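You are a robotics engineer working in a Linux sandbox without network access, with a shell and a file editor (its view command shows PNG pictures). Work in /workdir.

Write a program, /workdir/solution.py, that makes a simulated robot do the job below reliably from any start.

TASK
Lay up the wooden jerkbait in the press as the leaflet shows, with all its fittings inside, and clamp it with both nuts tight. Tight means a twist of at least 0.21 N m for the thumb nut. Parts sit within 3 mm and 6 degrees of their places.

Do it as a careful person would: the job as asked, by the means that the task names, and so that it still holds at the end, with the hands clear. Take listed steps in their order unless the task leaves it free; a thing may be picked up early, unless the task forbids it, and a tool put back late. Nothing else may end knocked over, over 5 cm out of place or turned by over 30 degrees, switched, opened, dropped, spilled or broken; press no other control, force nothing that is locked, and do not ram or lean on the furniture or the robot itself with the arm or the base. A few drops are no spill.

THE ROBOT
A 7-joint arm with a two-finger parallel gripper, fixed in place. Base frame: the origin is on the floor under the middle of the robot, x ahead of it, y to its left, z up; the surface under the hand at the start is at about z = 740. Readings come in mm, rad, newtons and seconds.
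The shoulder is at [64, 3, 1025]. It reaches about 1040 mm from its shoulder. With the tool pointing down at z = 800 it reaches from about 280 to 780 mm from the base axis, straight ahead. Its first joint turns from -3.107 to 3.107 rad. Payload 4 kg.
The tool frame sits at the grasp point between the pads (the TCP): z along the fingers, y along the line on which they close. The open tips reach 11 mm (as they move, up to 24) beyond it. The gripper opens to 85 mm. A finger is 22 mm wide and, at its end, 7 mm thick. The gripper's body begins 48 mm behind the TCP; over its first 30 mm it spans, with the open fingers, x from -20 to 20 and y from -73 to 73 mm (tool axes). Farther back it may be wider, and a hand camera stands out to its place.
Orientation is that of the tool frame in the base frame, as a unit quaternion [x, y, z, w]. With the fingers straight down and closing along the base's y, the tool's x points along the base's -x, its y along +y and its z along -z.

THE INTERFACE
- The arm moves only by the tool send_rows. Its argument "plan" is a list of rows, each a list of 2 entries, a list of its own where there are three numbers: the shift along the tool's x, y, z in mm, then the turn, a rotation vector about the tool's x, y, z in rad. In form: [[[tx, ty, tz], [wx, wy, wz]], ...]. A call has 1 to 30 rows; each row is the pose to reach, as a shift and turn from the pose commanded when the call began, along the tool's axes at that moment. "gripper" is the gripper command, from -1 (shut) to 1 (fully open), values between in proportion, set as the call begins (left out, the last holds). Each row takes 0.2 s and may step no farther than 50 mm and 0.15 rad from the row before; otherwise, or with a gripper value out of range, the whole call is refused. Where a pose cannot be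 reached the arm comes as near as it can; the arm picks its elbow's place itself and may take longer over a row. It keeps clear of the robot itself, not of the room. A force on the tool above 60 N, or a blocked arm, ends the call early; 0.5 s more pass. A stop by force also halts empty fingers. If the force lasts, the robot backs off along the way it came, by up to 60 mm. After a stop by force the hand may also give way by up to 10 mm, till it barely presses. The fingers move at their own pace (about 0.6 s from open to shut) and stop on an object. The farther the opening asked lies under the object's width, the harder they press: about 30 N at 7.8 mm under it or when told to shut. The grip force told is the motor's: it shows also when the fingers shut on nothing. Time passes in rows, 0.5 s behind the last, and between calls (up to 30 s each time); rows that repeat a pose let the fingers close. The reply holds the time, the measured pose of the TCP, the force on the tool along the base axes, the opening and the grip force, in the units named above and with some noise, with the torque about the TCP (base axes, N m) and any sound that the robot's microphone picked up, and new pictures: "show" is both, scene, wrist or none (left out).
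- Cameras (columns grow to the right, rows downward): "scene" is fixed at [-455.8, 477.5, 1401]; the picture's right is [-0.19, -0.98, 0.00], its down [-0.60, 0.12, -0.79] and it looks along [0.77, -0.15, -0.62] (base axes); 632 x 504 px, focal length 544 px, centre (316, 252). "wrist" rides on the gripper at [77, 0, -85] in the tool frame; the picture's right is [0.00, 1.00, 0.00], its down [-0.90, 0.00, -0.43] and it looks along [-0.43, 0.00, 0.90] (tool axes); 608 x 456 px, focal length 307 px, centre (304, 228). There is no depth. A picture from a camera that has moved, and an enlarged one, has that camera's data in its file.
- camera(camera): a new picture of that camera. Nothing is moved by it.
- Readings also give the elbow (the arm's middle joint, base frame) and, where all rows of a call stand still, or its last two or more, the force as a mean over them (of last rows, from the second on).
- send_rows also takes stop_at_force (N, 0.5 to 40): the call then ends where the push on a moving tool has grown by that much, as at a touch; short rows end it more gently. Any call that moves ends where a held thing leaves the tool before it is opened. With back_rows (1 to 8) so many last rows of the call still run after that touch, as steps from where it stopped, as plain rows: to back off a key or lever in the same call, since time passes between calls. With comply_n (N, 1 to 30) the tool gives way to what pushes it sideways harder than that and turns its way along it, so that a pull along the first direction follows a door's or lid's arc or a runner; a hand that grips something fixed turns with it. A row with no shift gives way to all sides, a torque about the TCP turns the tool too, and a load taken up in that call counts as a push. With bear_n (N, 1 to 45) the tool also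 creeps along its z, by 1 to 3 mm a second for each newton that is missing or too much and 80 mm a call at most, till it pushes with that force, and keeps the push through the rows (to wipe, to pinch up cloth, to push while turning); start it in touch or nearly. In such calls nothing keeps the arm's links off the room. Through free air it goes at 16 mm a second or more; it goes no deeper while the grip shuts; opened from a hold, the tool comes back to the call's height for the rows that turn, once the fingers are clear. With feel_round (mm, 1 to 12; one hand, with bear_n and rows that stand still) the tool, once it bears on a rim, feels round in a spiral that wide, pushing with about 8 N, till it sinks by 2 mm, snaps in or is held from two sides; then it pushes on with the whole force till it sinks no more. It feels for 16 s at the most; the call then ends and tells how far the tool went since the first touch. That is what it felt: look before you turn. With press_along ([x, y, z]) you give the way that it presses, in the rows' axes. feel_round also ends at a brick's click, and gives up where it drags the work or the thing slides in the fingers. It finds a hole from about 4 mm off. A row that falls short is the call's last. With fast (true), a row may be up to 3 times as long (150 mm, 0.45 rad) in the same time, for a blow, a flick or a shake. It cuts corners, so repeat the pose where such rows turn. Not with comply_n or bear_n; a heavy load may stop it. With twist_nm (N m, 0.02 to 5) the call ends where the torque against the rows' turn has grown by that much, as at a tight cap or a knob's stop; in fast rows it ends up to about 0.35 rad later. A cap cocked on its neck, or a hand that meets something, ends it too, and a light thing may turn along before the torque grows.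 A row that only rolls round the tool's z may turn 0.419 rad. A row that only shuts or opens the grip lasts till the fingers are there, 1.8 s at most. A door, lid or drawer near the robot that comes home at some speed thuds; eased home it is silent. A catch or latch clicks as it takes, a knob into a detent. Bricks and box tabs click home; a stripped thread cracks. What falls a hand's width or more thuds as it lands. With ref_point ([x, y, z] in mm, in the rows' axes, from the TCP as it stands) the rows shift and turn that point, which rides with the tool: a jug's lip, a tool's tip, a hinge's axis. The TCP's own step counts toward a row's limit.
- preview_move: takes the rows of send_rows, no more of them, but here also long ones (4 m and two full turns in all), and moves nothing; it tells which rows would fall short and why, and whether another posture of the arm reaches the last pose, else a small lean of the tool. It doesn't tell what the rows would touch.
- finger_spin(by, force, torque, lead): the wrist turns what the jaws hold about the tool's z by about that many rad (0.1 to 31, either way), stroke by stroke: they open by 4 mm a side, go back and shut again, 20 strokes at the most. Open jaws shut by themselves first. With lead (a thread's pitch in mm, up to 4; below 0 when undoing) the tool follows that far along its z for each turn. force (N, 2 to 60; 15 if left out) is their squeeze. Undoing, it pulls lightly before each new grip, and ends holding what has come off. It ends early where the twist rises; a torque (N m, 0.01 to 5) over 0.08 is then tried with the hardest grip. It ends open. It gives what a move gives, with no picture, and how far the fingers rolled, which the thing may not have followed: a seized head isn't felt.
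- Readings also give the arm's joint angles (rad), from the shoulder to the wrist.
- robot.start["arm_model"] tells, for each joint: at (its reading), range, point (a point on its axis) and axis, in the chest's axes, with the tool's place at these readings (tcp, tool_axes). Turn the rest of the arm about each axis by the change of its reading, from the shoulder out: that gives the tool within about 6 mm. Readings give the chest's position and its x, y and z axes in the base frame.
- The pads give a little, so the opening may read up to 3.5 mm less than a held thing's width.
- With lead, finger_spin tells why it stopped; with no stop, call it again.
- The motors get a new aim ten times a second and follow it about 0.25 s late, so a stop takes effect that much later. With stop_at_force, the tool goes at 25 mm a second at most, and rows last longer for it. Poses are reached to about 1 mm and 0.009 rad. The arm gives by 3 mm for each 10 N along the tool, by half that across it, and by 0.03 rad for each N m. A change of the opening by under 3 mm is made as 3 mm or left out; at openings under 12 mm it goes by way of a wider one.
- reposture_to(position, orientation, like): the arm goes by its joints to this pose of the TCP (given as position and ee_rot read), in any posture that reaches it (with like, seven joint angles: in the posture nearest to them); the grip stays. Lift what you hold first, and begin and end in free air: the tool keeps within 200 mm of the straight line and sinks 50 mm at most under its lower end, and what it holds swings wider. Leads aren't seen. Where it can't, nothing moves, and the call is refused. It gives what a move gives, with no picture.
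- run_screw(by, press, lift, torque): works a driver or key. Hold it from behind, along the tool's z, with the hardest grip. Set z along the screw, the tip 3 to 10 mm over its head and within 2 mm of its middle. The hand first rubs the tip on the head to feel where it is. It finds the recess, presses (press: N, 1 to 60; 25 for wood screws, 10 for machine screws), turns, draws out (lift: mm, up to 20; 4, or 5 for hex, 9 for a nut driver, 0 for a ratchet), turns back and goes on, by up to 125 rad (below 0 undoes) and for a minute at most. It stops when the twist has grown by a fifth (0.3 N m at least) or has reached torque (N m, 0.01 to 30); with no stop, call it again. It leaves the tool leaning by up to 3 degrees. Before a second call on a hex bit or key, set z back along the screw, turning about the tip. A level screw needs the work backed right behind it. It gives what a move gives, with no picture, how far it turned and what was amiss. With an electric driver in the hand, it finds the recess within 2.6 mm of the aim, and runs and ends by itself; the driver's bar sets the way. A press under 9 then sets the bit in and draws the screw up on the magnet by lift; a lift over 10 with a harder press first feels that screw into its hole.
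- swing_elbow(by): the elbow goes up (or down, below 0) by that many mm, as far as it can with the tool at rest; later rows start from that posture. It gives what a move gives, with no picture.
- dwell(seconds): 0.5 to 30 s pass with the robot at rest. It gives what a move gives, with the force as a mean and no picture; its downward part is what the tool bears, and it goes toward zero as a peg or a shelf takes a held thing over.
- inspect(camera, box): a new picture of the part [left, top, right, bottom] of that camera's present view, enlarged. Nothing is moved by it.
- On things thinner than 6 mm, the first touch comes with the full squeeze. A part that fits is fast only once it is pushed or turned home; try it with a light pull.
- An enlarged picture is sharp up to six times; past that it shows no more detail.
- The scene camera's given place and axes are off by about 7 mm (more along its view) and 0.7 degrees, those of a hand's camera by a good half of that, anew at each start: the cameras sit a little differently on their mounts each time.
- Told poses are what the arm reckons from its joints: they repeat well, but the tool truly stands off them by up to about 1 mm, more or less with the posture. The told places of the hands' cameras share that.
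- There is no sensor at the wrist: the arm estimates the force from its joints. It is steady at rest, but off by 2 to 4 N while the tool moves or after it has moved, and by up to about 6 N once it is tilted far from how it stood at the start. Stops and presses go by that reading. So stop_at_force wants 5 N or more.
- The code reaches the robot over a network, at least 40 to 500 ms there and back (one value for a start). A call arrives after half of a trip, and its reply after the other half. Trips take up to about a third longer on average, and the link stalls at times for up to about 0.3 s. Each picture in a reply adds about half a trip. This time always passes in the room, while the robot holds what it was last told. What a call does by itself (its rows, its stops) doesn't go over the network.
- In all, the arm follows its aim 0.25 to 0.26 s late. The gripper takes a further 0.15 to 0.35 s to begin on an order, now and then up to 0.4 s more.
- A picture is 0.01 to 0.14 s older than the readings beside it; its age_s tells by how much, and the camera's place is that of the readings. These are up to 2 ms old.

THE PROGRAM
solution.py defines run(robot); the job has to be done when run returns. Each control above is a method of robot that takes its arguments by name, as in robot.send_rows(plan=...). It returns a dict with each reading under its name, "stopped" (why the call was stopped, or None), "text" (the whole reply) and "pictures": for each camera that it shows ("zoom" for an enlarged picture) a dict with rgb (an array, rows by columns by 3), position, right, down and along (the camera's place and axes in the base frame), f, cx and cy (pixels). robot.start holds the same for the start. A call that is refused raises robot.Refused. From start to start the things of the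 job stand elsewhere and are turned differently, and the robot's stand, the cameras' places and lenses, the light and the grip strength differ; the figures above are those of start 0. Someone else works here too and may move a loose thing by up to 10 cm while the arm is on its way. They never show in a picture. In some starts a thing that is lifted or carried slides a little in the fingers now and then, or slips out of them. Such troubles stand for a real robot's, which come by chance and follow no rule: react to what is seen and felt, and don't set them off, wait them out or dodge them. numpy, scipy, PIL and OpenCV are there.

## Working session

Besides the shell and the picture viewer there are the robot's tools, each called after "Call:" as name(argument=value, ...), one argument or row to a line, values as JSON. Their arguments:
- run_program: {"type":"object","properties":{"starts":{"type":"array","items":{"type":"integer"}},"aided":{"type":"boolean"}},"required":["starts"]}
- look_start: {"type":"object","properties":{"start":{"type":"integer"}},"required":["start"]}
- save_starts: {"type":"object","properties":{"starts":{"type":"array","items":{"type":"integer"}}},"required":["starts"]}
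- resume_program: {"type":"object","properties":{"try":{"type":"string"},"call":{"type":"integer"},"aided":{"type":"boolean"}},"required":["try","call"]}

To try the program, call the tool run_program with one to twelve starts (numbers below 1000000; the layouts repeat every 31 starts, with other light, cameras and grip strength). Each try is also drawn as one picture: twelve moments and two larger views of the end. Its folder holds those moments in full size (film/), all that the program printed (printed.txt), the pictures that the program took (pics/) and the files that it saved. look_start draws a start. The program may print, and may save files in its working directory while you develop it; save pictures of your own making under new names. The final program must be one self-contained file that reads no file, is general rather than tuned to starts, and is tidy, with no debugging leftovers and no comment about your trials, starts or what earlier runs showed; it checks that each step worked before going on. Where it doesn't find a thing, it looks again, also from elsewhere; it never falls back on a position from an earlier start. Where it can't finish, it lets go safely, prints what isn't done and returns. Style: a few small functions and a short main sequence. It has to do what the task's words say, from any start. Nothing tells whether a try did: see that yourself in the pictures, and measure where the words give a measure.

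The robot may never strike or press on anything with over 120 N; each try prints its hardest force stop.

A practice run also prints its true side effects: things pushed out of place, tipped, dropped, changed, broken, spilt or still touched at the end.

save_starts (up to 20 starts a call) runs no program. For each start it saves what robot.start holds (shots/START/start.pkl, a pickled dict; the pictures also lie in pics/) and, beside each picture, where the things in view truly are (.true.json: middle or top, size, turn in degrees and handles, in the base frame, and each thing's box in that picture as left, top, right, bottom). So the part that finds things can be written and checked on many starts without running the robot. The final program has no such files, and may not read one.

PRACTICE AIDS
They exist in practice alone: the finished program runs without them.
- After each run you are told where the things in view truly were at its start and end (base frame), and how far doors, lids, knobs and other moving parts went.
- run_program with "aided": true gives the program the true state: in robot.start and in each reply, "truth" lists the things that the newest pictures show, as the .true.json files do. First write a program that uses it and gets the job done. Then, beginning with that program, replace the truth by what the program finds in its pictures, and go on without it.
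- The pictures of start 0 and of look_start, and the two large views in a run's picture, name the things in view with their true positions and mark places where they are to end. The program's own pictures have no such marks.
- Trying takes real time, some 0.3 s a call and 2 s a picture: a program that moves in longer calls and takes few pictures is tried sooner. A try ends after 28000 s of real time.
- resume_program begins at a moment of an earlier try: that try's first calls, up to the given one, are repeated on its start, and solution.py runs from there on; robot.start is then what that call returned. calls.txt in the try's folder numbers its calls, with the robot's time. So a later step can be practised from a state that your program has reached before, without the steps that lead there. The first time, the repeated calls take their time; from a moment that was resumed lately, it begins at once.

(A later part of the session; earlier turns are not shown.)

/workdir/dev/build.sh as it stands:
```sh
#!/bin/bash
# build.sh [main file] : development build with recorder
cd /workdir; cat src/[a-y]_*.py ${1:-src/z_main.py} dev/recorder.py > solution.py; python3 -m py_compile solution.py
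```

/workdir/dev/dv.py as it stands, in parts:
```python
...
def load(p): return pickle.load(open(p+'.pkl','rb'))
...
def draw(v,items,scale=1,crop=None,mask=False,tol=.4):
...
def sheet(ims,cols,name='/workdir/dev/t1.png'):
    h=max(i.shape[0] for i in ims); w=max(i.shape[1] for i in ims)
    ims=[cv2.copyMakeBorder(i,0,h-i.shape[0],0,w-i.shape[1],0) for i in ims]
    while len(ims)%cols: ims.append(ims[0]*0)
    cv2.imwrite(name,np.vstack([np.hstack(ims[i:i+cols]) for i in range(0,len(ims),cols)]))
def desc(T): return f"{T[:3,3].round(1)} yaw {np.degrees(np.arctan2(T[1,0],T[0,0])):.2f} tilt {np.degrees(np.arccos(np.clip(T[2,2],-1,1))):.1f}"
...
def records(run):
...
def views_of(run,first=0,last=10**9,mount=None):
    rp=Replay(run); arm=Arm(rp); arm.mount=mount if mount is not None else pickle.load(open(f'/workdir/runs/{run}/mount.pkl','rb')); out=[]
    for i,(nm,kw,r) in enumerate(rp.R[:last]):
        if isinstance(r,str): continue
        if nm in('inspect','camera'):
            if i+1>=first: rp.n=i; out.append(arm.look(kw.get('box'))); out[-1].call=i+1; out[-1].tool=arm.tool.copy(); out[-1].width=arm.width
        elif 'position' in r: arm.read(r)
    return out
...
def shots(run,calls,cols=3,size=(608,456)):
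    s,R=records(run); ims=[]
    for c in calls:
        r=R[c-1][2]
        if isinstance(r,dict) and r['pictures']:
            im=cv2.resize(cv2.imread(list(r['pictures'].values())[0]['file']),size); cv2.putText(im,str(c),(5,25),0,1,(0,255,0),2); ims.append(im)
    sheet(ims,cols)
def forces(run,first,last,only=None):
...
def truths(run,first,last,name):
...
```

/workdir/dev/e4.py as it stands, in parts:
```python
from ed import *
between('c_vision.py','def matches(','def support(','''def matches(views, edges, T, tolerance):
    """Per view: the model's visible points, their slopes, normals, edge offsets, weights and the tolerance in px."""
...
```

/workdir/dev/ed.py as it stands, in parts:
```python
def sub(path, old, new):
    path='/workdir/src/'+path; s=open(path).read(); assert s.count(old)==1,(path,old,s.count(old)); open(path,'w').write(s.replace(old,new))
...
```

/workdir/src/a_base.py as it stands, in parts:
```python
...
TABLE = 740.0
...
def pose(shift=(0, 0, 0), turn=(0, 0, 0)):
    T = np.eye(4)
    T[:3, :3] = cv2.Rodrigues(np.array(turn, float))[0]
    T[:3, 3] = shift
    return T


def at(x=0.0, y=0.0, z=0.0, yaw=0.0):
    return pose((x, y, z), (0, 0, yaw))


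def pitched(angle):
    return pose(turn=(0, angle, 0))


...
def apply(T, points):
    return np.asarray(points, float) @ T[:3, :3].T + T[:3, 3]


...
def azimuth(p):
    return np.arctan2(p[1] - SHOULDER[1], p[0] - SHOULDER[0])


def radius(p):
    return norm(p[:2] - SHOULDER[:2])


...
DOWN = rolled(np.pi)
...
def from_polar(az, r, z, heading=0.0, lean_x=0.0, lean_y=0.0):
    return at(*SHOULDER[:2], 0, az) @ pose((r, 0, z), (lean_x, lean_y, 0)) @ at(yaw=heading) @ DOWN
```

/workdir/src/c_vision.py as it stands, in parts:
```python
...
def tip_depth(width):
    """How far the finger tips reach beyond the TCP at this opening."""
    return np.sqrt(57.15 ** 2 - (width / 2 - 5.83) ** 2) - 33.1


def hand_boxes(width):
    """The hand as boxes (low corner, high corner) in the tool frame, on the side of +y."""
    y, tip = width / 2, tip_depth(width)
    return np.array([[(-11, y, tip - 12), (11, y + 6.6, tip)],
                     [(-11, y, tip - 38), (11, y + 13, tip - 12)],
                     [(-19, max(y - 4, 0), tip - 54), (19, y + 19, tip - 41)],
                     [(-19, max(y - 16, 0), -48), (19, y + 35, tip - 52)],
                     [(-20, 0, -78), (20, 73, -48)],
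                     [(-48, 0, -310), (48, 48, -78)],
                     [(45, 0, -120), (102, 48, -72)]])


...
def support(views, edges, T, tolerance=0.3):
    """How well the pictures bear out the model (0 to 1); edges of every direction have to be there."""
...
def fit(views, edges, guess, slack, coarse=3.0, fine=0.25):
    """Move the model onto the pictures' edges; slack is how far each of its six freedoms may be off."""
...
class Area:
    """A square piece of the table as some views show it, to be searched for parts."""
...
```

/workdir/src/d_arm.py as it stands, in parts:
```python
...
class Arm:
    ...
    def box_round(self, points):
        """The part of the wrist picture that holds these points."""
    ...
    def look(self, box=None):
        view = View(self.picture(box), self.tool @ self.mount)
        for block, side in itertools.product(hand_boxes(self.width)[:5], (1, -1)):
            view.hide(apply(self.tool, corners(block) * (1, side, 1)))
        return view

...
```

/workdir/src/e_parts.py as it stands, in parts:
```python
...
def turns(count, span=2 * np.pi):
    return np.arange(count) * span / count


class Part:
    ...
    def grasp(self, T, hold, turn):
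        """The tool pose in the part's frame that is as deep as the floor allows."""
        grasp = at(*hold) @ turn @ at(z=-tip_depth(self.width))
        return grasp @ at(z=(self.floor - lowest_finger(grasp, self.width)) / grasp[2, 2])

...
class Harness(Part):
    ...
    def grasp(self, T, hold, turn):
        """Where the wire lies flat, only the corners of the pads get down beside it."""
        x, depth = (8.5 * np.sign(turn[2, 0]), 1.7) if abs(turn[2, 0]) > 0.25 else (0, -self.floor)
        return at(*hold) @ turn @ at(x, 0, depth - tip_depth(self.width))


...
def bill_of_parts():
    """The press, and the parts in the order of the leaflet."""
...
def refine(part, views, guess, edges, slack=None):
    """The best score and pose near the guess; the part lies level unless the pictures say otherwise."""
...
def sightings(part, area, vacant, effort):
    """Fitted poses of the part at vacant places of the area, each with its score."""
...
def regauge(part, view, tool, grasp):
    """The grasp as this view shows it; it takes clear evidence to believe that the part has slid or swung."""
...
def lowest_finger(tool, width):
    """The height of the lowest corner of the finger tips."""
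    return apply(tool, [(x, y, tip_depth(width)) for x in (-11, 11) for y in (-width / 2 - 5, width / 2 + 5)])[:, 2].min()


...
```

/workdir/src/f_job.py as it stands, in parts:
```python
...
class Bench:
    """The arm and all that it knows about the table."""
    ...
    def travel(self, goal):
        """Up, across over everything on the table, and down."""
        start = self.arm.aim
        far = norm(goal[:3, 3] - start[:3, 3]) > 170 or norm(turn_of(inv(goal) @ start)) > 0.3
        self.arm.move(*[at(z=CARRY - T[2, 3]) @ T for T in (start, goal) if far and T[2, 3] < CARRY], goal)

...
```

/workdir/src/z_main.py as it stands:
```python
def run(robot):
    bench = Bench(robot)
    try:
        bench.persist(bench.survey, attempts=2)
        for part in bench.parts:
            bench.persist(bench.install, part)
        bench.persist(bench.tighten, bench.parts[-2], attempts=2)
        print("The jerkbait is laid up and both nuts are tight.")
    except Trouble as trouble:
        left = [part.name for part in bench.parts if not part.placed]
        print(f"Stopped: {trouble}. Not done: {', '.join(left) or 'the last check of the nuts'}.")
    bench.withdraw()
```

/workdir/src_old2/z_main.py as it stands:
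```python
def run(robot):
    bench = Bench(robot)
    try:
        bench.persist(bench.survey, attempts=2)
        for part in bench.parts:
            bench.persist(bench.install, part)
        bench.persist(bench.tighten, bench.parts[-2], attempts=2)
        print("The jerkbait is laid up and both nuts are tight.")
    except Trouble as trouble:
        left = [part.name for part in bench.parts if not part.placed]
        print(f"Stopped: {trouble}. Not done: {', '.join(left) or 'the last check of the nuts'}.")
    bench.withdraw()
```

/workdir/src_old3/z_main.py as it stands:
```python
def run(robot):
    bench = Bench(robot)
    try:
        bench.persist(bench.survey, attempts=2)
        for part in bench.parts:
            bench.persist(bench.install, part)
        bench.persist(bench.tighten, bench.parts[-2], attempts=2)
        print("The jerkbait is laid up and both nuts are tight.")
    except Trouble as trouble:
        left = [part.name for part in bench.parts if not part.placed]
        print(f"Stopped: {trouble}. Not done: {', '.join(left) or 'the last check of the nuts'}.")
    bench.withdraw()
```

View /workdir/dev/t1.png

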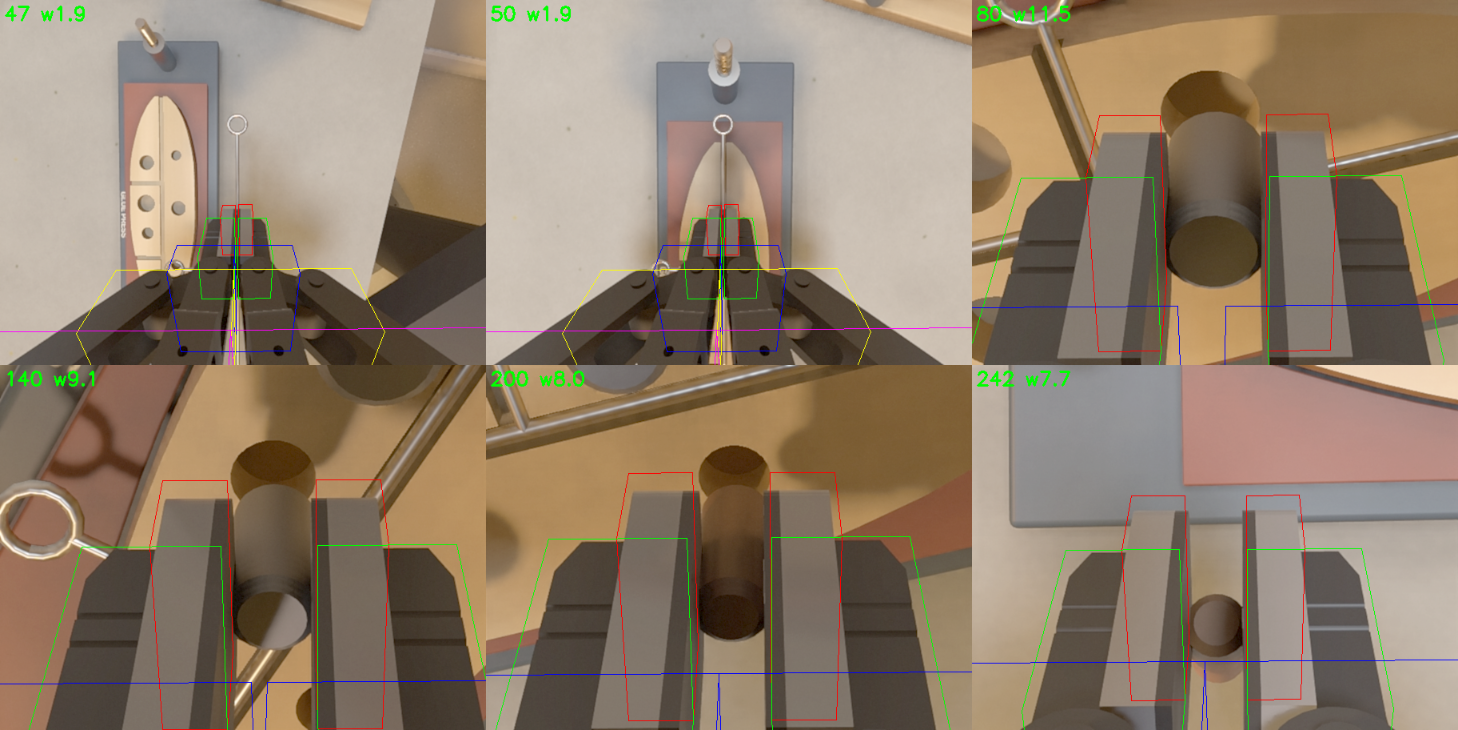

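```bash
cd /workdir/dev && cat ed.py && python3 - <<'E'
from ed import *
sub('c_vision.py',"""[(-19, max(y - 4, 0), tip - 54)""","""[(-19, np.clip(7, y - 4, y), tip - 54)""")
sub('c_vision.py',"""[(-19, max(y - 16, 0), -48)""","""[(-19, np.clip(7, y - 16, y), -48)""")
E
cat > t.py <<'E'
from dv import *
def log(*a): print(*a)
import dv; dv.log=log
V={v.call:v for v in views_of('025_start81',224,245)}
press,parts=bill_of_parts(); p=parts[7]
vs=[V[c] for c in V if c<233]
f=sorted(sightings(p,Area(vs,np.array([572.7,-17,758]),30,1.0),lambda *a:True,1),key=lambda e:-e[0]); P=f[0][1]
if P[2,2]<0: P=P@DOWN
print(f[0][0],desc(P))
s,R=records('025_start81'); r=R[233][2]; tool=pose(r['position'],Rotation.from_quat(r['ee_rot']).as_rotvec())
g=inv(P)@tool; g[:3,3]-=g[:3,1]*(g[:3,3]@g[:3,1]); print(inv(g).round(2))
pickle.dump(g,open('g81.pkl','wb'))
forces('025_start81',231,237)
ims=[]
for c in (242,245):
    v=V[c]; ims.append(draw(v,[(p.edges,v.tool@inv(g))],crop=(apply(v.tool,(-8,0,22)),35),mask=True))
    for _ in range(2):
        g=regauge(p,v,v.tool,g); print(inv(g)[:3,3],np.arctan2(inv(g)[0,2],-inv(g)[2,2])); ims.append(draw(v,[(p.edges,v.tool@inv(g))],crop=(apply(v.tool,(-8,0,22)),35),mask=True))
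sheet(ims,3)
E
python3 t.py
```

```text
def sub(path, old, new):
    path='/workdir/src/'+path; s=open(path).read(); assert s.count(old)==1,(path,old,s.count(old)); open(path,'w').write(s.replace(old,new))
def between(path, a, b, new):
    path='/workdir/src/'+path; s=open(path).read(); i=s.index(a); j=s.index(b,i); open(path,'w').write(s[:i]+new+s[j:])
0.4064922926985799 [571.5 -11.5 760.5] yaw -23.31 tilt 57.9
[[ 0.5   0.8   0.35  0.82]
 [ 0.51 -0.59  0.63 -0.  ]
 [ 0.71 -0.14 -0.7  22.22]
 [ 0.    0.    0.    1.  ]]
231 [583.8  -6.6 797.2] h 0.76 w 13.6 F [1.0, 1.1, 0.7] M [-0.03, -0.05, -0.05] 
233 [583.9  -6.5 797.5] h 0.76 w 13.6 F [1.0, 1.1, 0.6] M [-0.03, -0.04, -0.03] 
234 [580.  -10.6 781.6] h 0.77 w 13.6 F [0.8, 1.9, 5.4] M [-0.07, 0.13, 0.04] 
235 [578.9  -8.9 781.4] h 0.77 w 8.0 F [-1.7, 3.7, 5.9] M [0.16, 0.09, -0.03] 
236 [578.8 -11.3 792.5] h 0.77 w 8.0 F [0.2, 1.0, -2.0] M [-0.22, -0.07, -0.14] 
237 [597.7   6.3 851.9] h 0.74 w 7.7 F [0.0, 1.0, -0.4] M [-0.12, -0.17, 0.15] 
  in hand 0.15 0.34 moved [ 1.4   0.71 -0.1 ] [-9.82 27.42 19.86]
[ 2.22  0.71 22.13] 0.420236107981537
  in hand 0.15 0.35 moved [0.24 0.04 0.06] [-5.75 17.41 12.82]
[ 2.46  0.75 22.19] 0.3914897394199301
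  in hand 0.15 0.48 moved [-0.12  0.08 -0.15] [ 12.75 -41.21 -30.71]
[ 2.34  0.83 22.03] 0.4595012984368775
  in hand 0.15 0.47 moved [-0.02  0.01 -0.03] [ 11.68 -32.63 -23.54]
[ 2.31  0.85 22.01] 0.5132684903213097
```

View /workdir/dev/t1.png

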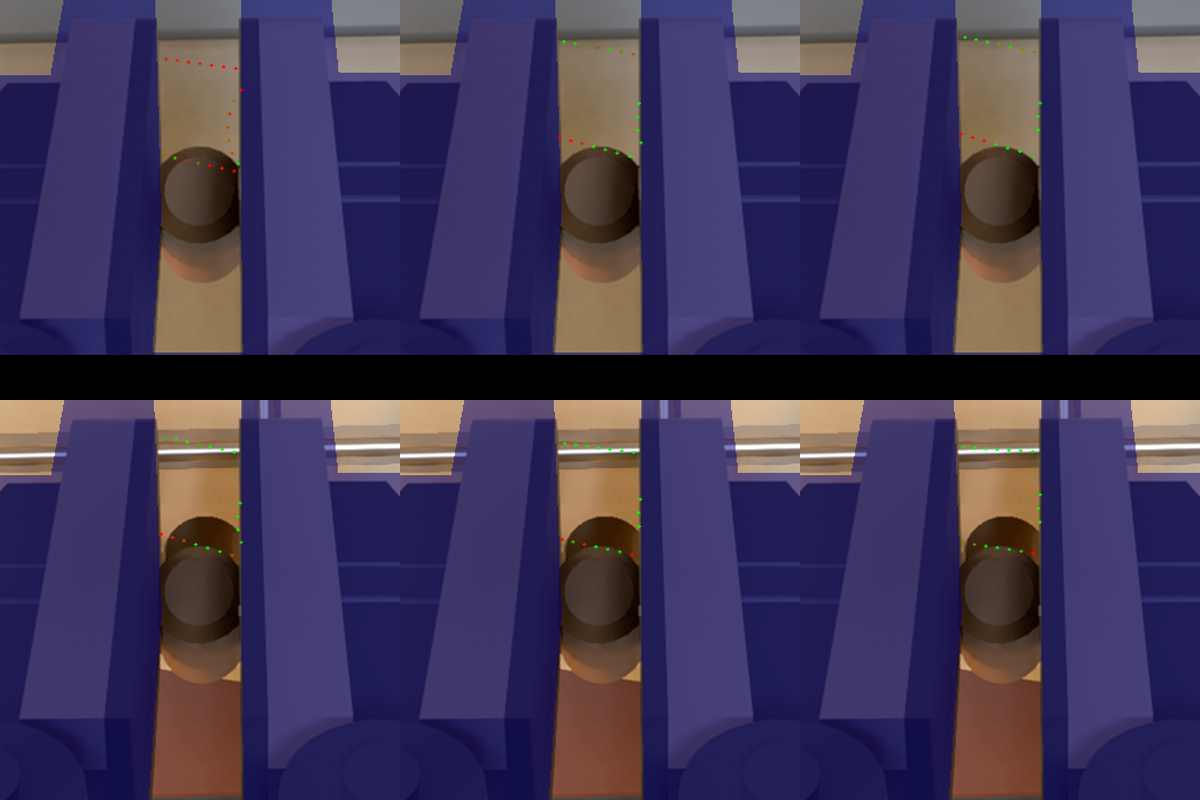

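```bash
cd /workdir/dev && cat > t.py <<'E'
from dv import *
def log(*a): print(*a)
import dv; dv.log=log
V={v.call:v for v in views_of('025_start81',224,245)}
press,parts=bill_of_parts(); p=parts[7]
vs=[V[c] for c in V if c<230]
A=Area(vs,np.array([572.7,-17,758]),40,1.0)
for eff in (1,3,6):
    t=time.time(); f=sorted(sightings(p,A,lambda *a:True,eff),key=lambda e:-e[0]); P=f[0][1]; print(eff,round(time.time()-t,1),[round(e[0],2) for e in f[:5]],desc(P))
if P[2,2]<0: P=P@DOWN
P=refine(p,vs,P,p.edges)[1]; print(desc(P))
s,R=records('025_start81'); r=R[233][2]; tool=pose(r['position'],Rotation.from_quat(r['ee_rot']).as_rotvec())
g=inv(P)@tool; g[:3,3]-=g[:3,1]*(g[:3,3]@g[:3,1]); print(inv(g).round(2))
pickle.dump(g,open('g81.pkl','wb'))
ims=[draw(v,[(p.edges,P)],crop=(P[:3,3],45),mask=True) for v in vs]; ims.append(draw(V[232],[(p.edges,P)],crop=(P[:3,3],45),mask=True))
for c in (242,245):
    v=V[c]; ims.append(draw(v,[(p.edges,v.tool@inv(g))],crop=(apply(v.tool,(-8,0,22)),35),mask=True))
    for _ in range(2):
        g=regauge(p,v,v.tool,g); print(inv(g)[:3,3],np.arctan2(inv(g)[0,2],-inv(g)[2,2])); ims.append(draw(v,[(p.edges,v.tool@inv(g))],crop=(apply(v.tool,(-8,0,22)),35),mask=True))
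sheet(ims,3)
E
python3 t.py
```

```text
1 0.4 [np.float64(0.32), np.float64(0.31), np.float64(0.29), np.float64(0.28), np.float64(0.28)] [581.2  11.9 754. ] yaw 60.85 tilt 80.2
3 0.9 [np.float64(0.32), np.float64(0.32), np.float64(0.31), np.float64(0.3), np.float64(0.3)] [581.2  11.9 754. ] yaw 60.85 tilt 80.2
6 1.3 [np.float64(0.37), np.float64(0.32), np.float64(0.32), np.float64(0.31), np.float64(0.3)] [578.3  10.  751.4] yaw 44.80 tilt 48.7
[579.2  10.1 752.5] yaw 44.59 tilt 48.0
[[ 0.89  0.04  0.46 22.72]
 [-0.02 -0.99  0.13  0.  ]
 [ 0.46 -0.13 -0.88 22.73]
 [ 0.    0.    0.    1.  ]]
  in hand 0.0 0.29 moved [ 0.97  0.31 -9.51] [ -8.87 630.35  30.04]
[23.69  0.31 13.22] -0.15541905191589306
  in hand 0.15 0.29 moved [0.07 0.11 0.13] [ 0.1  17.22  2.25]
[23.76  0.41 13.35] -0.17293329332905577
  in hand 0.0 0.45 moved [ 3.25 -0.18 -4.41] [ 19.2  746.86  69.2 ]
[27.01  0.24  8.94] -0.9282005241633531
  in hand 0.15 0.52 moved [0.14 0.02 0.08] [ 3.82 44.58  3.1 ]
[27.14  0.26  9.02] -0.9733186982676478
```

View /workdir/dev/t1.png

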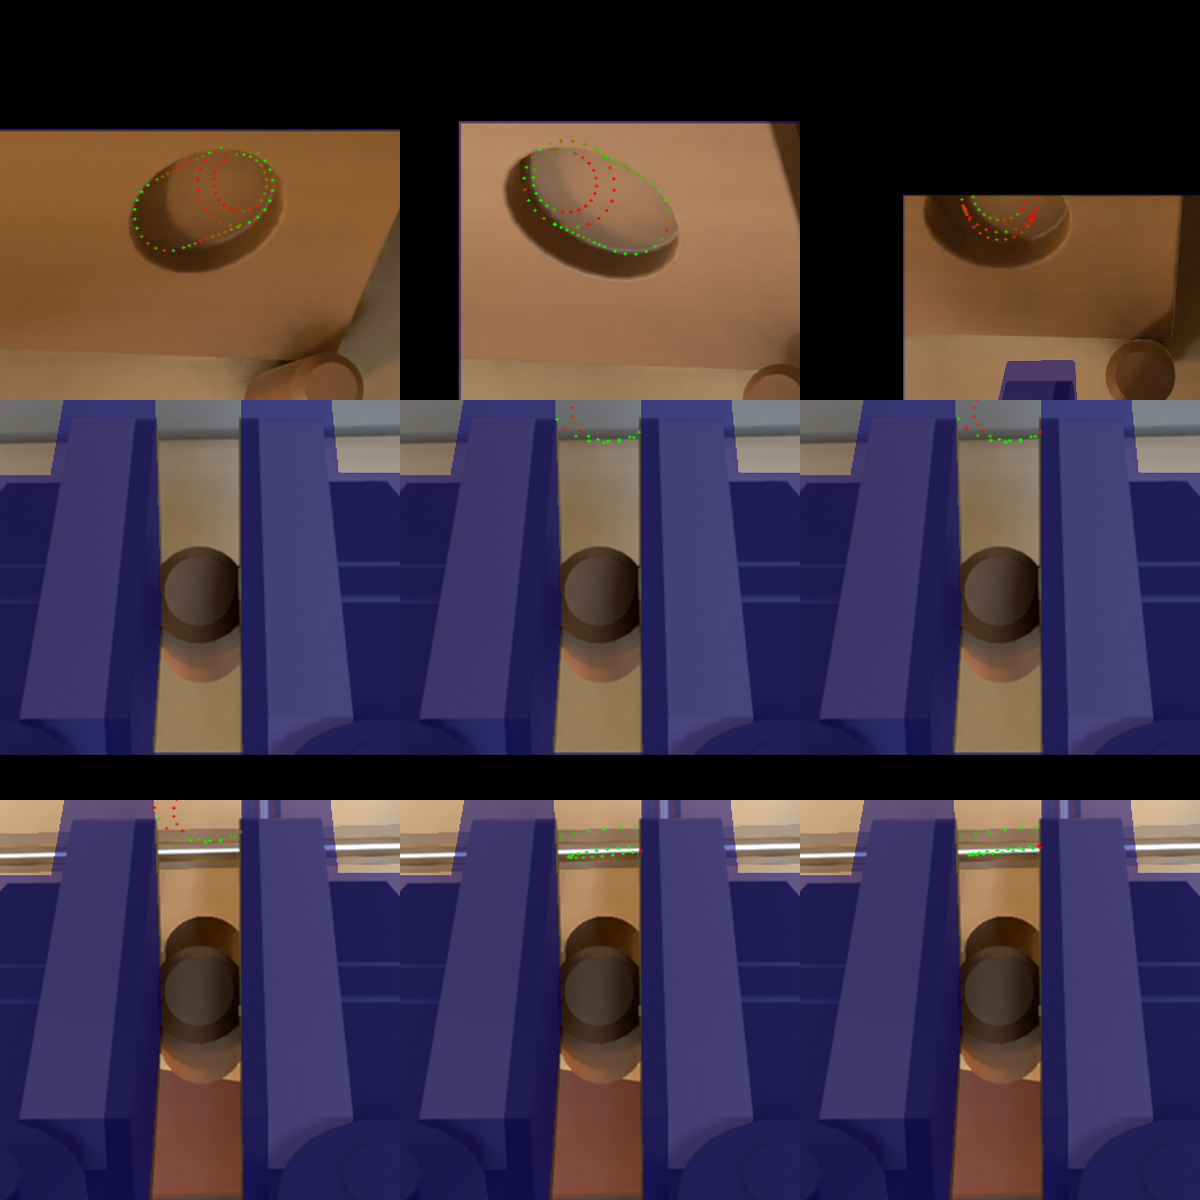

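```bash
cd /workdir && head -3 runs/025_start81/calls.txt | cut -c1-150; grep -n "" runs/025_start81/calls.txt | sed -n '364,370p' | cut -c1-150; cat > /tmp/m.py <<'E'
def run(robot):
    import pickle
    S = pickle.load(open("/workdir/dev/state_021_start81_110.pkl", "rb"))
    robot.start = dict(robot.dwell(seconds=0.5), pictures=S["start"]["pictures"])
    b = Bench(robot); b.arm.mount = S["mount"]; arm = b.arm
    c = np.array([354.4, 350.67, 782.15]); az, r = azimuth(c), radius(c)
    for az, r in [(az - 50 / r, r + 50), (az + 50 / r, r + 50), (az, r - 50)]:
        b.travel(from_polar(az, np.clip(r - 90, 400, 610), TABLE + 275) @ pitched(0.42))
        for x in (0, 193, 386):
            for y in (0, 145, 290):
                arm.look((x, y, x + 222, y + 166))
        arm.look(arm.box_round(np.array([c + (x, y, 0) for x in (-45, 45) for y in (-45, 45)])))
E
dev/build.sh /tmp/m.py
```

```text
1 7.6 s reposture_to
2 8.8 s send_rows
3 10.5 s send_rows
364:364 466.3 s send_rows
365:365 466.3 s inspect
366:366 467.6 s send_rows
367:367 470.2 s send_rows
368:368 470.3 s inspect
369:369 470.4 s inspect
370:370 470.5 s inspect
```

Call:
resume_program(
  try="025_start81",
  call=366,
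  aided=true,
)

```text
start 81: the program ran to its end; ended at 477 s after 34 calls; force stops 0; side effects: jerk dowel1 on the floor; picture: runs/026_start81/film.png
truly, at the start (base frame, mm): glue press middle [381.0, 325.0, 777.0], turned 146.0 degrees; grooved lure half middle [81.0, 479.0, 757.0], turned -47.0 degrees; wire harness middle [193.0, 582.0, 762.0], turned -47.0 degrees; large lead weight middle [492.0, 133.0, 759.0], turned 57.0 degrees; medium lead weight middle [639.0, 197.0, 759.0], turned 175.0 degrees; small lead weight middle [615.0, 124.0, 759.0], turned -62.0 degrees; red rattle middle [570.0, 186.0, 759.0], turned -105.0 degrees; beech dowel middle [739.0, 116.0, 759.0], turned -39.0 degrees; beech dowel middle [572.0, -17.0, 758.0], turned -82.0 degrees; plain lure half middle [139.0, 533.0, 757.0], turned -47.0 degrees; clamp bar middle [680.0, 23.0, 763.0], turned 40.0 degrees; thumb nut middle [601.0, 226.0, 757.0], turned -6.0 degrees; thumb nut middle [683.0, 155.0, 757.0], turned 41.0 degrees; jerkbait leaflet middle [658.0, 490.0, 873.0], turned -43.0 degrees; weights board middle [622.0, 92.0, 747.0], turned -50.0 degrees
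truly, at the end (base frame, mm): glue press middle [381.0, 325.0, 777.0], turned 146.0 degrees; grooved lure half middle [380.0, 325.0, 763.0], turned 146.0 degrees; wire harness middle [390.0, 340.0, 770.0], turned 147.0 degrees; large lead weight middle [397.0, 331.0, 774.0], turned 83.0 degrees; medium lead weight middle [426.0, 311.0, 774.0], turned -114.0 degrees; small lead weight middle [376.0, 344.0, 774.0], turned -78.0 degrees; red rattle middle [380.0, 311.0, 774.0], turned -94.0 degrees; beech dowel middle [417.0, 287.0, 774.0], turned 48.0 degrees; plain lure half middle [139.0, 533.0, 757.0], turned -47.0 degrees; clamp bar middle [680.0, 23.0, 763.0], turned 40.0 degrees; thumb nut middle [601.0, 226.0, 757.0], turned -6.0 degrees; thumb nut middle [683.0, 155.0, 757.0], turned 41.0 degrees; jerkbait board middle [143.0, 536.0, 750.0], turned -47.0 degrees; jerkbait leaflet middle [658.0, 490.0, 873.0], turned -43.0 degrees
calls 34 cpu 1
```

```bash
cd /workdir/dev && cp ../runs/025_start81/mount.pkl ../runs/026_start81/ && python3 - <<'E'
from dv import *
truths('026_start81',1,34,'dowel')
forces('026_start81',1,34)
shots('026_start81',[7,12,18,23,29,34],3,(456,342))
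E
sed -n '352,368p' ../runs/026_start81/calls.txt | tr '\n' ';'
```

```text
1 [('beech dow', [500.0, -76.0, 4.0], -132.0, 90)]
7 [('beech dow', [417.0, 287.0, 774.0], 48.0, 0), ('beech dow', [500.0, -76.0, 4.0], -132.0, 90)]
8 [('beech dow', [500.0, -76.0, 4.0], -132.0, 90)]
21 [('beech dow', [417.0, 287.0, 774.0], 48.0, 0), ('beech dow', [500.0, -76.0, 4.0], -132.0, 90)]
22 [('beech dow', [500.0, -76.0, 4.0], -132.0, 90)]
23 [('beech dow', [417.0, 287.0, 774.0], 48.0, 0), ('beech dow', [500.0, -76.0, 4.0], -132.0, 90)]
25 [('beech dow', [500.0, -76.0, 4.0], -132.0, 90)]
29 [('beech dow', [417.0, 287.0, 774.0], 48.0, 0), ('beech dow', [500.0, -76.0, 4.0], -132.0, 90)]
30 [('beech dow', [500.0, -76.0, 4.0], -132.0, 90)]
34 [('beech dow', [417.0, 287.0, 774.0], 48.0, 0), ('beech dow', [500.0, -76.0, 4.0], -132.0, 90)]
1 [359.7 417.1 882.5] h -1.27 w 20.8 F [-0.4, 0.5, -0.7] M [-0.1, -0.2, 0.07] 
2 [ 363.3  288.2 1015.2] h 0.00 w 20.8 F [-0.7, 1.0, -0.5] M [-0.04, 0.11, -0.02] 
13 [ 291.7  348.2 1015.4] h -0.00 w 20.8 F [-0.1, 0.4, -0.8] M [0.02, -0.24, -0.05] 
24 [ 316.8  305.9 1015.3] h 0.00 w 20.8 F [-1.1, 1.5, -0.7] M [-0.33, -0.21, -0.09] 
352 443.8 s inspect;353 445.6 s send_rows;354 446.9 s send_rows;355 447.0 s inspect;356 448.2 s send_rows;357 450.6 s send_rows;358 452.5 s send_rows;359 454.4 s send_rows;360 459.8 s reposture_to;361 461.3 s send_rows;362 463.9 s send_rows;363 464.0 s inspect;364 465.4 s send_rows;365 465.5 s inspect;366 466.8 s send_rows;367 467.8 s dwell;368 470.4 s send_rows;
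```

View /workdir/dev/t1.png

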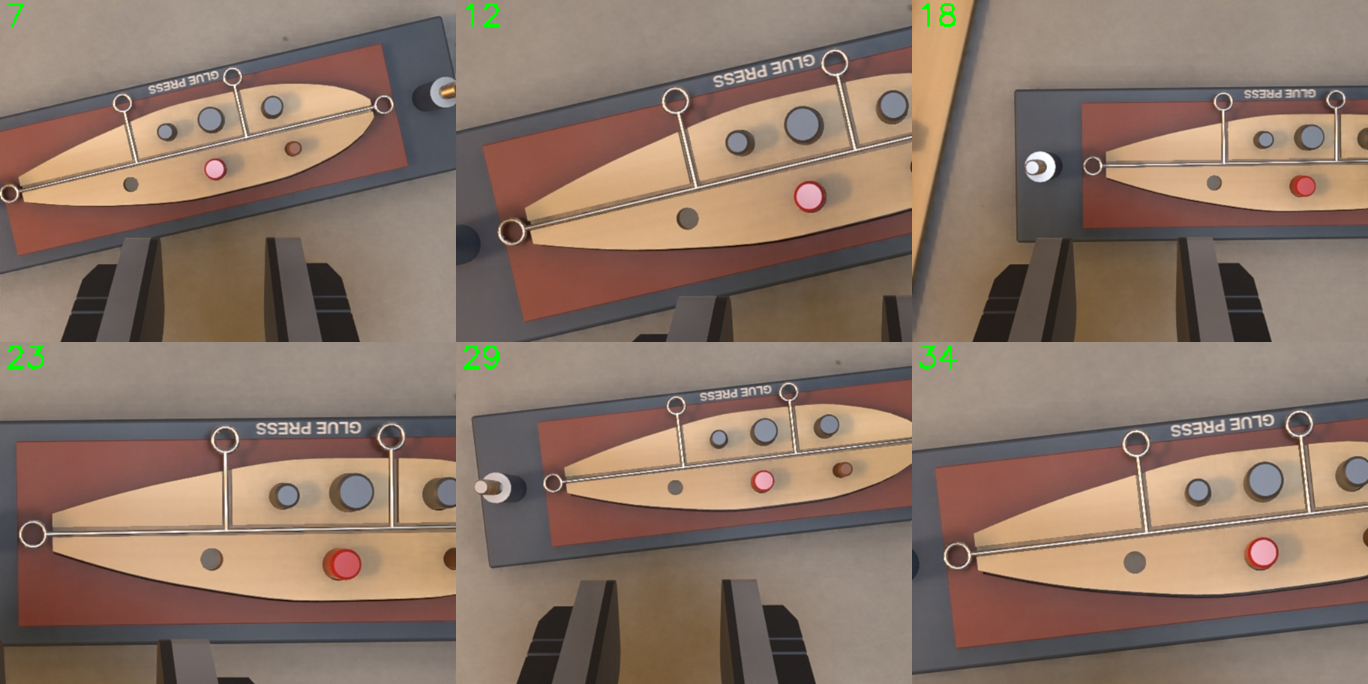

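```bash
cd /workdir/dev && cat > t.py <<'E'
from dv import *
def log(*a): print(*a)
import dv; dv.log=log
V={v.call:v for v in views_of('025_start81',224,245)}
press,parts=bill_of_parts(); p=parts[7]
vs=[V[c] for c in V if c<233]
s,P=max((refine(p,vs,at(572.7,-17,758,y)@pitched(.855),p.edges) for y in turns(16)),key=lambda e:e[0]); print(s,desc(P),P[:3,2])
s,R=records('025_start81')
for c in (234,235,236):
    r=R[c-1][2]; tool=pose(r['position'],Rotation.from_quat(r['ee_rot']).as_rotvec())
    print(c,'dowel in tool',apply(inv(tool)@P,[(0,0,-10),(0,0,0),(0,0,10)]).round(1).tolist(),'lowest',round(lowest_finger(tool,r['grip_width']),1),'tip',round(tip_depth(r['grip_width']),1))
    if c==234: g=inv(P)@tool; g[:3,3]-=g[:3,1]*(g[:3,3]@g[:3,1]); print(apply(tool,[(x,y,tip_depth(13.6)) for x in(-11,11) for y in (-13,-7,7,13)]).round(1).tolist())
pickle.dump((P,g),open('g81.pkl','wb'))
ims=[draw(v,[(p.edges,P)],crop=(P[:3,3],55),mask=True) for v in vs]
for c in (242,245):
    v=V[c]; ims.append(draw(v,[(p.edges,v.tool@inv(g))],crop=(apply(v.tool,(-8,0,22)),35),mask=True))
    for _ in range(2):
        g=regauge(p,v,v.tool,g); print(inv(g)[:3,3],np.arctan2(inv(g)[0,2],-inv(g)[2,2])); ims.append(draw(v,[(p.edges,v.tool@inv(g))],crop=(apply(v.tool,(-8,0,22)),35),mask=True))
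sheet(ims,3)
E
python3 t.py
```

```text
0.7842426061173648 [572.7 -17.  758.1] yaw 45.01 tilt 49.0 [0.56 0.51 0.66]
234 dowel in tool [[-5.8, -0.2, 34.2], [-1.0, -0.2, 25.4], [3.8, -0.2, 16.6]] lowest 755.2 tip 24.0
[[557.5, -13.7, 762.8], [561.6, -18.1, 762.8], [571.1, -28.4, 762.8], [575.2, -32.8, 762.8], [572.6, 0.4, 755.3], [576.7, -4.0, 755.3], [586.2, -14.3, 755.2], [590.3, -18.7, 755.2]]
235 dowel in tool [[-6.1, 1.7, 34.1], [-1.3, 1.7, 25.3], [3.5, 1.8, 16.6]] lowest 755.0 tip 24.0
236 dowel in tool [[-0.5, -0.1, 43.9], [4.3, -0.1, 35.1], [9.0, -0.0, 26.3]] lowest 766.1 tip 24.0
  in hand 0.07 0.53 moved [-8.51  0.01  0.87] [ -0.25 -67.85  -0.28]
[-9.51  0.01 26.27] 0.5714252872531408
  in hand 0.15 0.59 moved [-0.56 -0.02 -0.07] [  0.02 -53.37  -0.07]
[-10.07  -0.01  26.2 ] 0.624799729039972
  in hand 0.15 0.61 moved [-0.21 -0.01 -0.07] [ -0.   -24.29  -0.05]
[-10.28  -0.01  26.14] 0.6490869185086752
  in hand 0.15 0.62 moved [-0.22 -0.   -0.06] [  0.01 -22.25  -0.03]
[-10.49  -0.02  26.07] 0.6713358854182533
```

View /workdir/dev/t1.png

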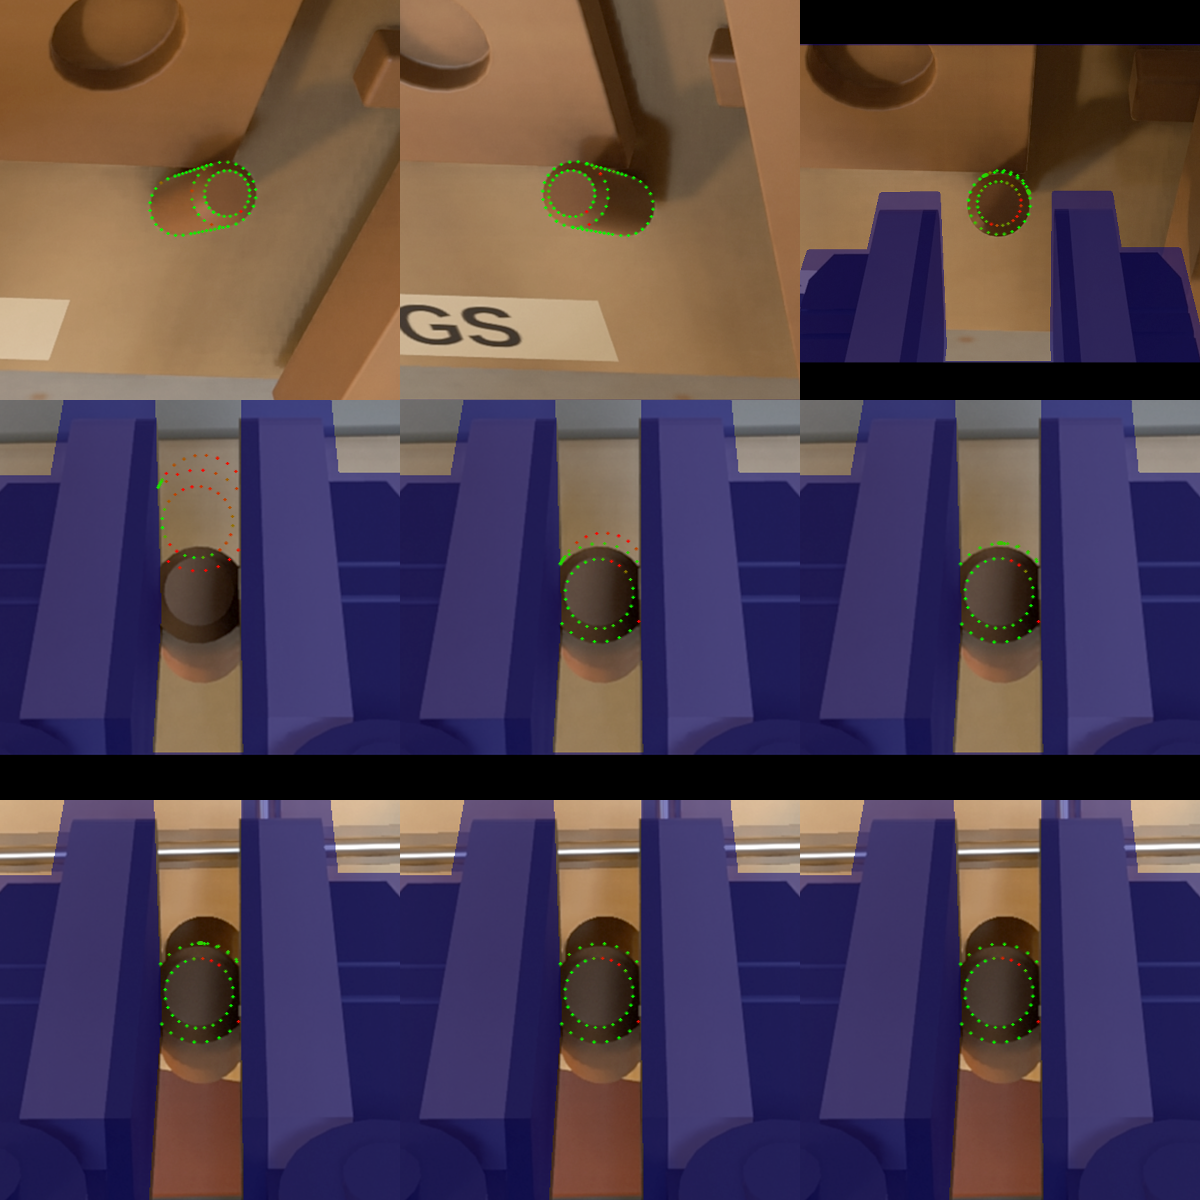

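```bash
cd /workdir/dev && cat > t.py <<'E'
from dv import *
def log(*a): pass
import dv; dv.log=log
V={v.call:v for v in views_of('025_start81',242,245)}
press,parts=bill_of_parts(); p=parts[7]
P,g=pickle.load(open('g81.pkl','rb'))
g=regauge(p,V[242],V[242].tool,g)
ims=[]
for c in V:
    view=V[c]; tool=view.tool; part=p; grasp=g
    spin = at(yaw=np.arctan2(grasp[1, 1], grasp[0, 1]) - np.pi / 2)
    rest=inv(grasp)@spin; wide=np.array(part.slide) + (6, 0, 3, 0, 0.15, 0)
    for a in (-.6,-.4,-.2,0,.2,.4):
        for nm,piv in (('pinch',at(z=18)),('end',at(*apply(rest,(0,0,9))))):
            T=fit([view],p.edges,tool@piv@pitched(a)@inv(piv)@rest,wide,2.0); H=inv(tool)@T
            print(c,a,nm,round(support([view],p.edges,T),2),H[:3,3],round(np.arctan2(H[0,2],-H[2,2]),2))
            if a==-.2: ims.append(draw(view,[(p.edges,T)],crop=(apply(tool,(-8,0,22)),30),mask=True))
sheet(ims,4)
E
python3 t.py; grep -h "in hand 0.0" ../runs/0{17,18,21}_*/log.txt | wc -l
```

```text
242 -0.6 pinch 0.71 [-10.8    0.01  23.2 ] 0.89
242 -0.6 end 0.71 [-11.17   0.    23.66] 0.89
242 -0.4 pinch 0.71 [-10.93   0.01  23.36] 0.89
242 -0.4 end 0.67 [-11.31  -0.    24.87] 0.82
242 -0.2 pinch 0.68 [-10.73  -0.04  26.02] 0.69
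242 -0.2 end 0.68 [-10.89  -0.05  26.21] 0.69
242 0 pinch 0.68 [-10.88  -0.05  26.22] 0.69
242 0 end 0.68 [-10.88  -0.05  26.22] 0.69
242 0.2 pinch 0.47 [-8.97 -0.03 27.7 ] 0.43
242 0.2 end 0.49 [-9.33 -0.05 27.07] 0.5
242 0.4 pinch 0.51 [-5.28 -0.03 28.84] 0.02
242 0.4 end 0.51 [-5.05 -0.02 28.51] 0.02
245 -0.6 pinch 0.57 [-9.7   0.09 19.7 ] 1.03
245 -0.6 end 0.7 [-10.89   0.01  23.28] 0.89
245 -0.4 pinch 0.7 [-10.64   0.02  22.99] 0.89
245 -0.4 end 0.7 [-10.87   0.01  23.27] 0.89
245 -0.2 pinch 0.69 [-10.47  -0.02  25.69] 0.69
245 -0.2 end 0.69 [-10.63  -0.02  25.89] 0.69
245 0 pinch 0.69 [-10.58  -0.02  25.83] 0.69
245 0 end 0.69 [-10.58  -0.02  25.83] 0.69
245 0.2 pinch 0.6 [-9.39  0.06 27.51] 0.49
245 0.2 end 0.59 [-9.11  0.07 27.12] 0.49
245 0.4 pinch 0.53 [-6.63 -0.05 29.62] 0.1
245 0.4 end 0.53 [-6.31 -0.04 29.17] 0.11
0
```

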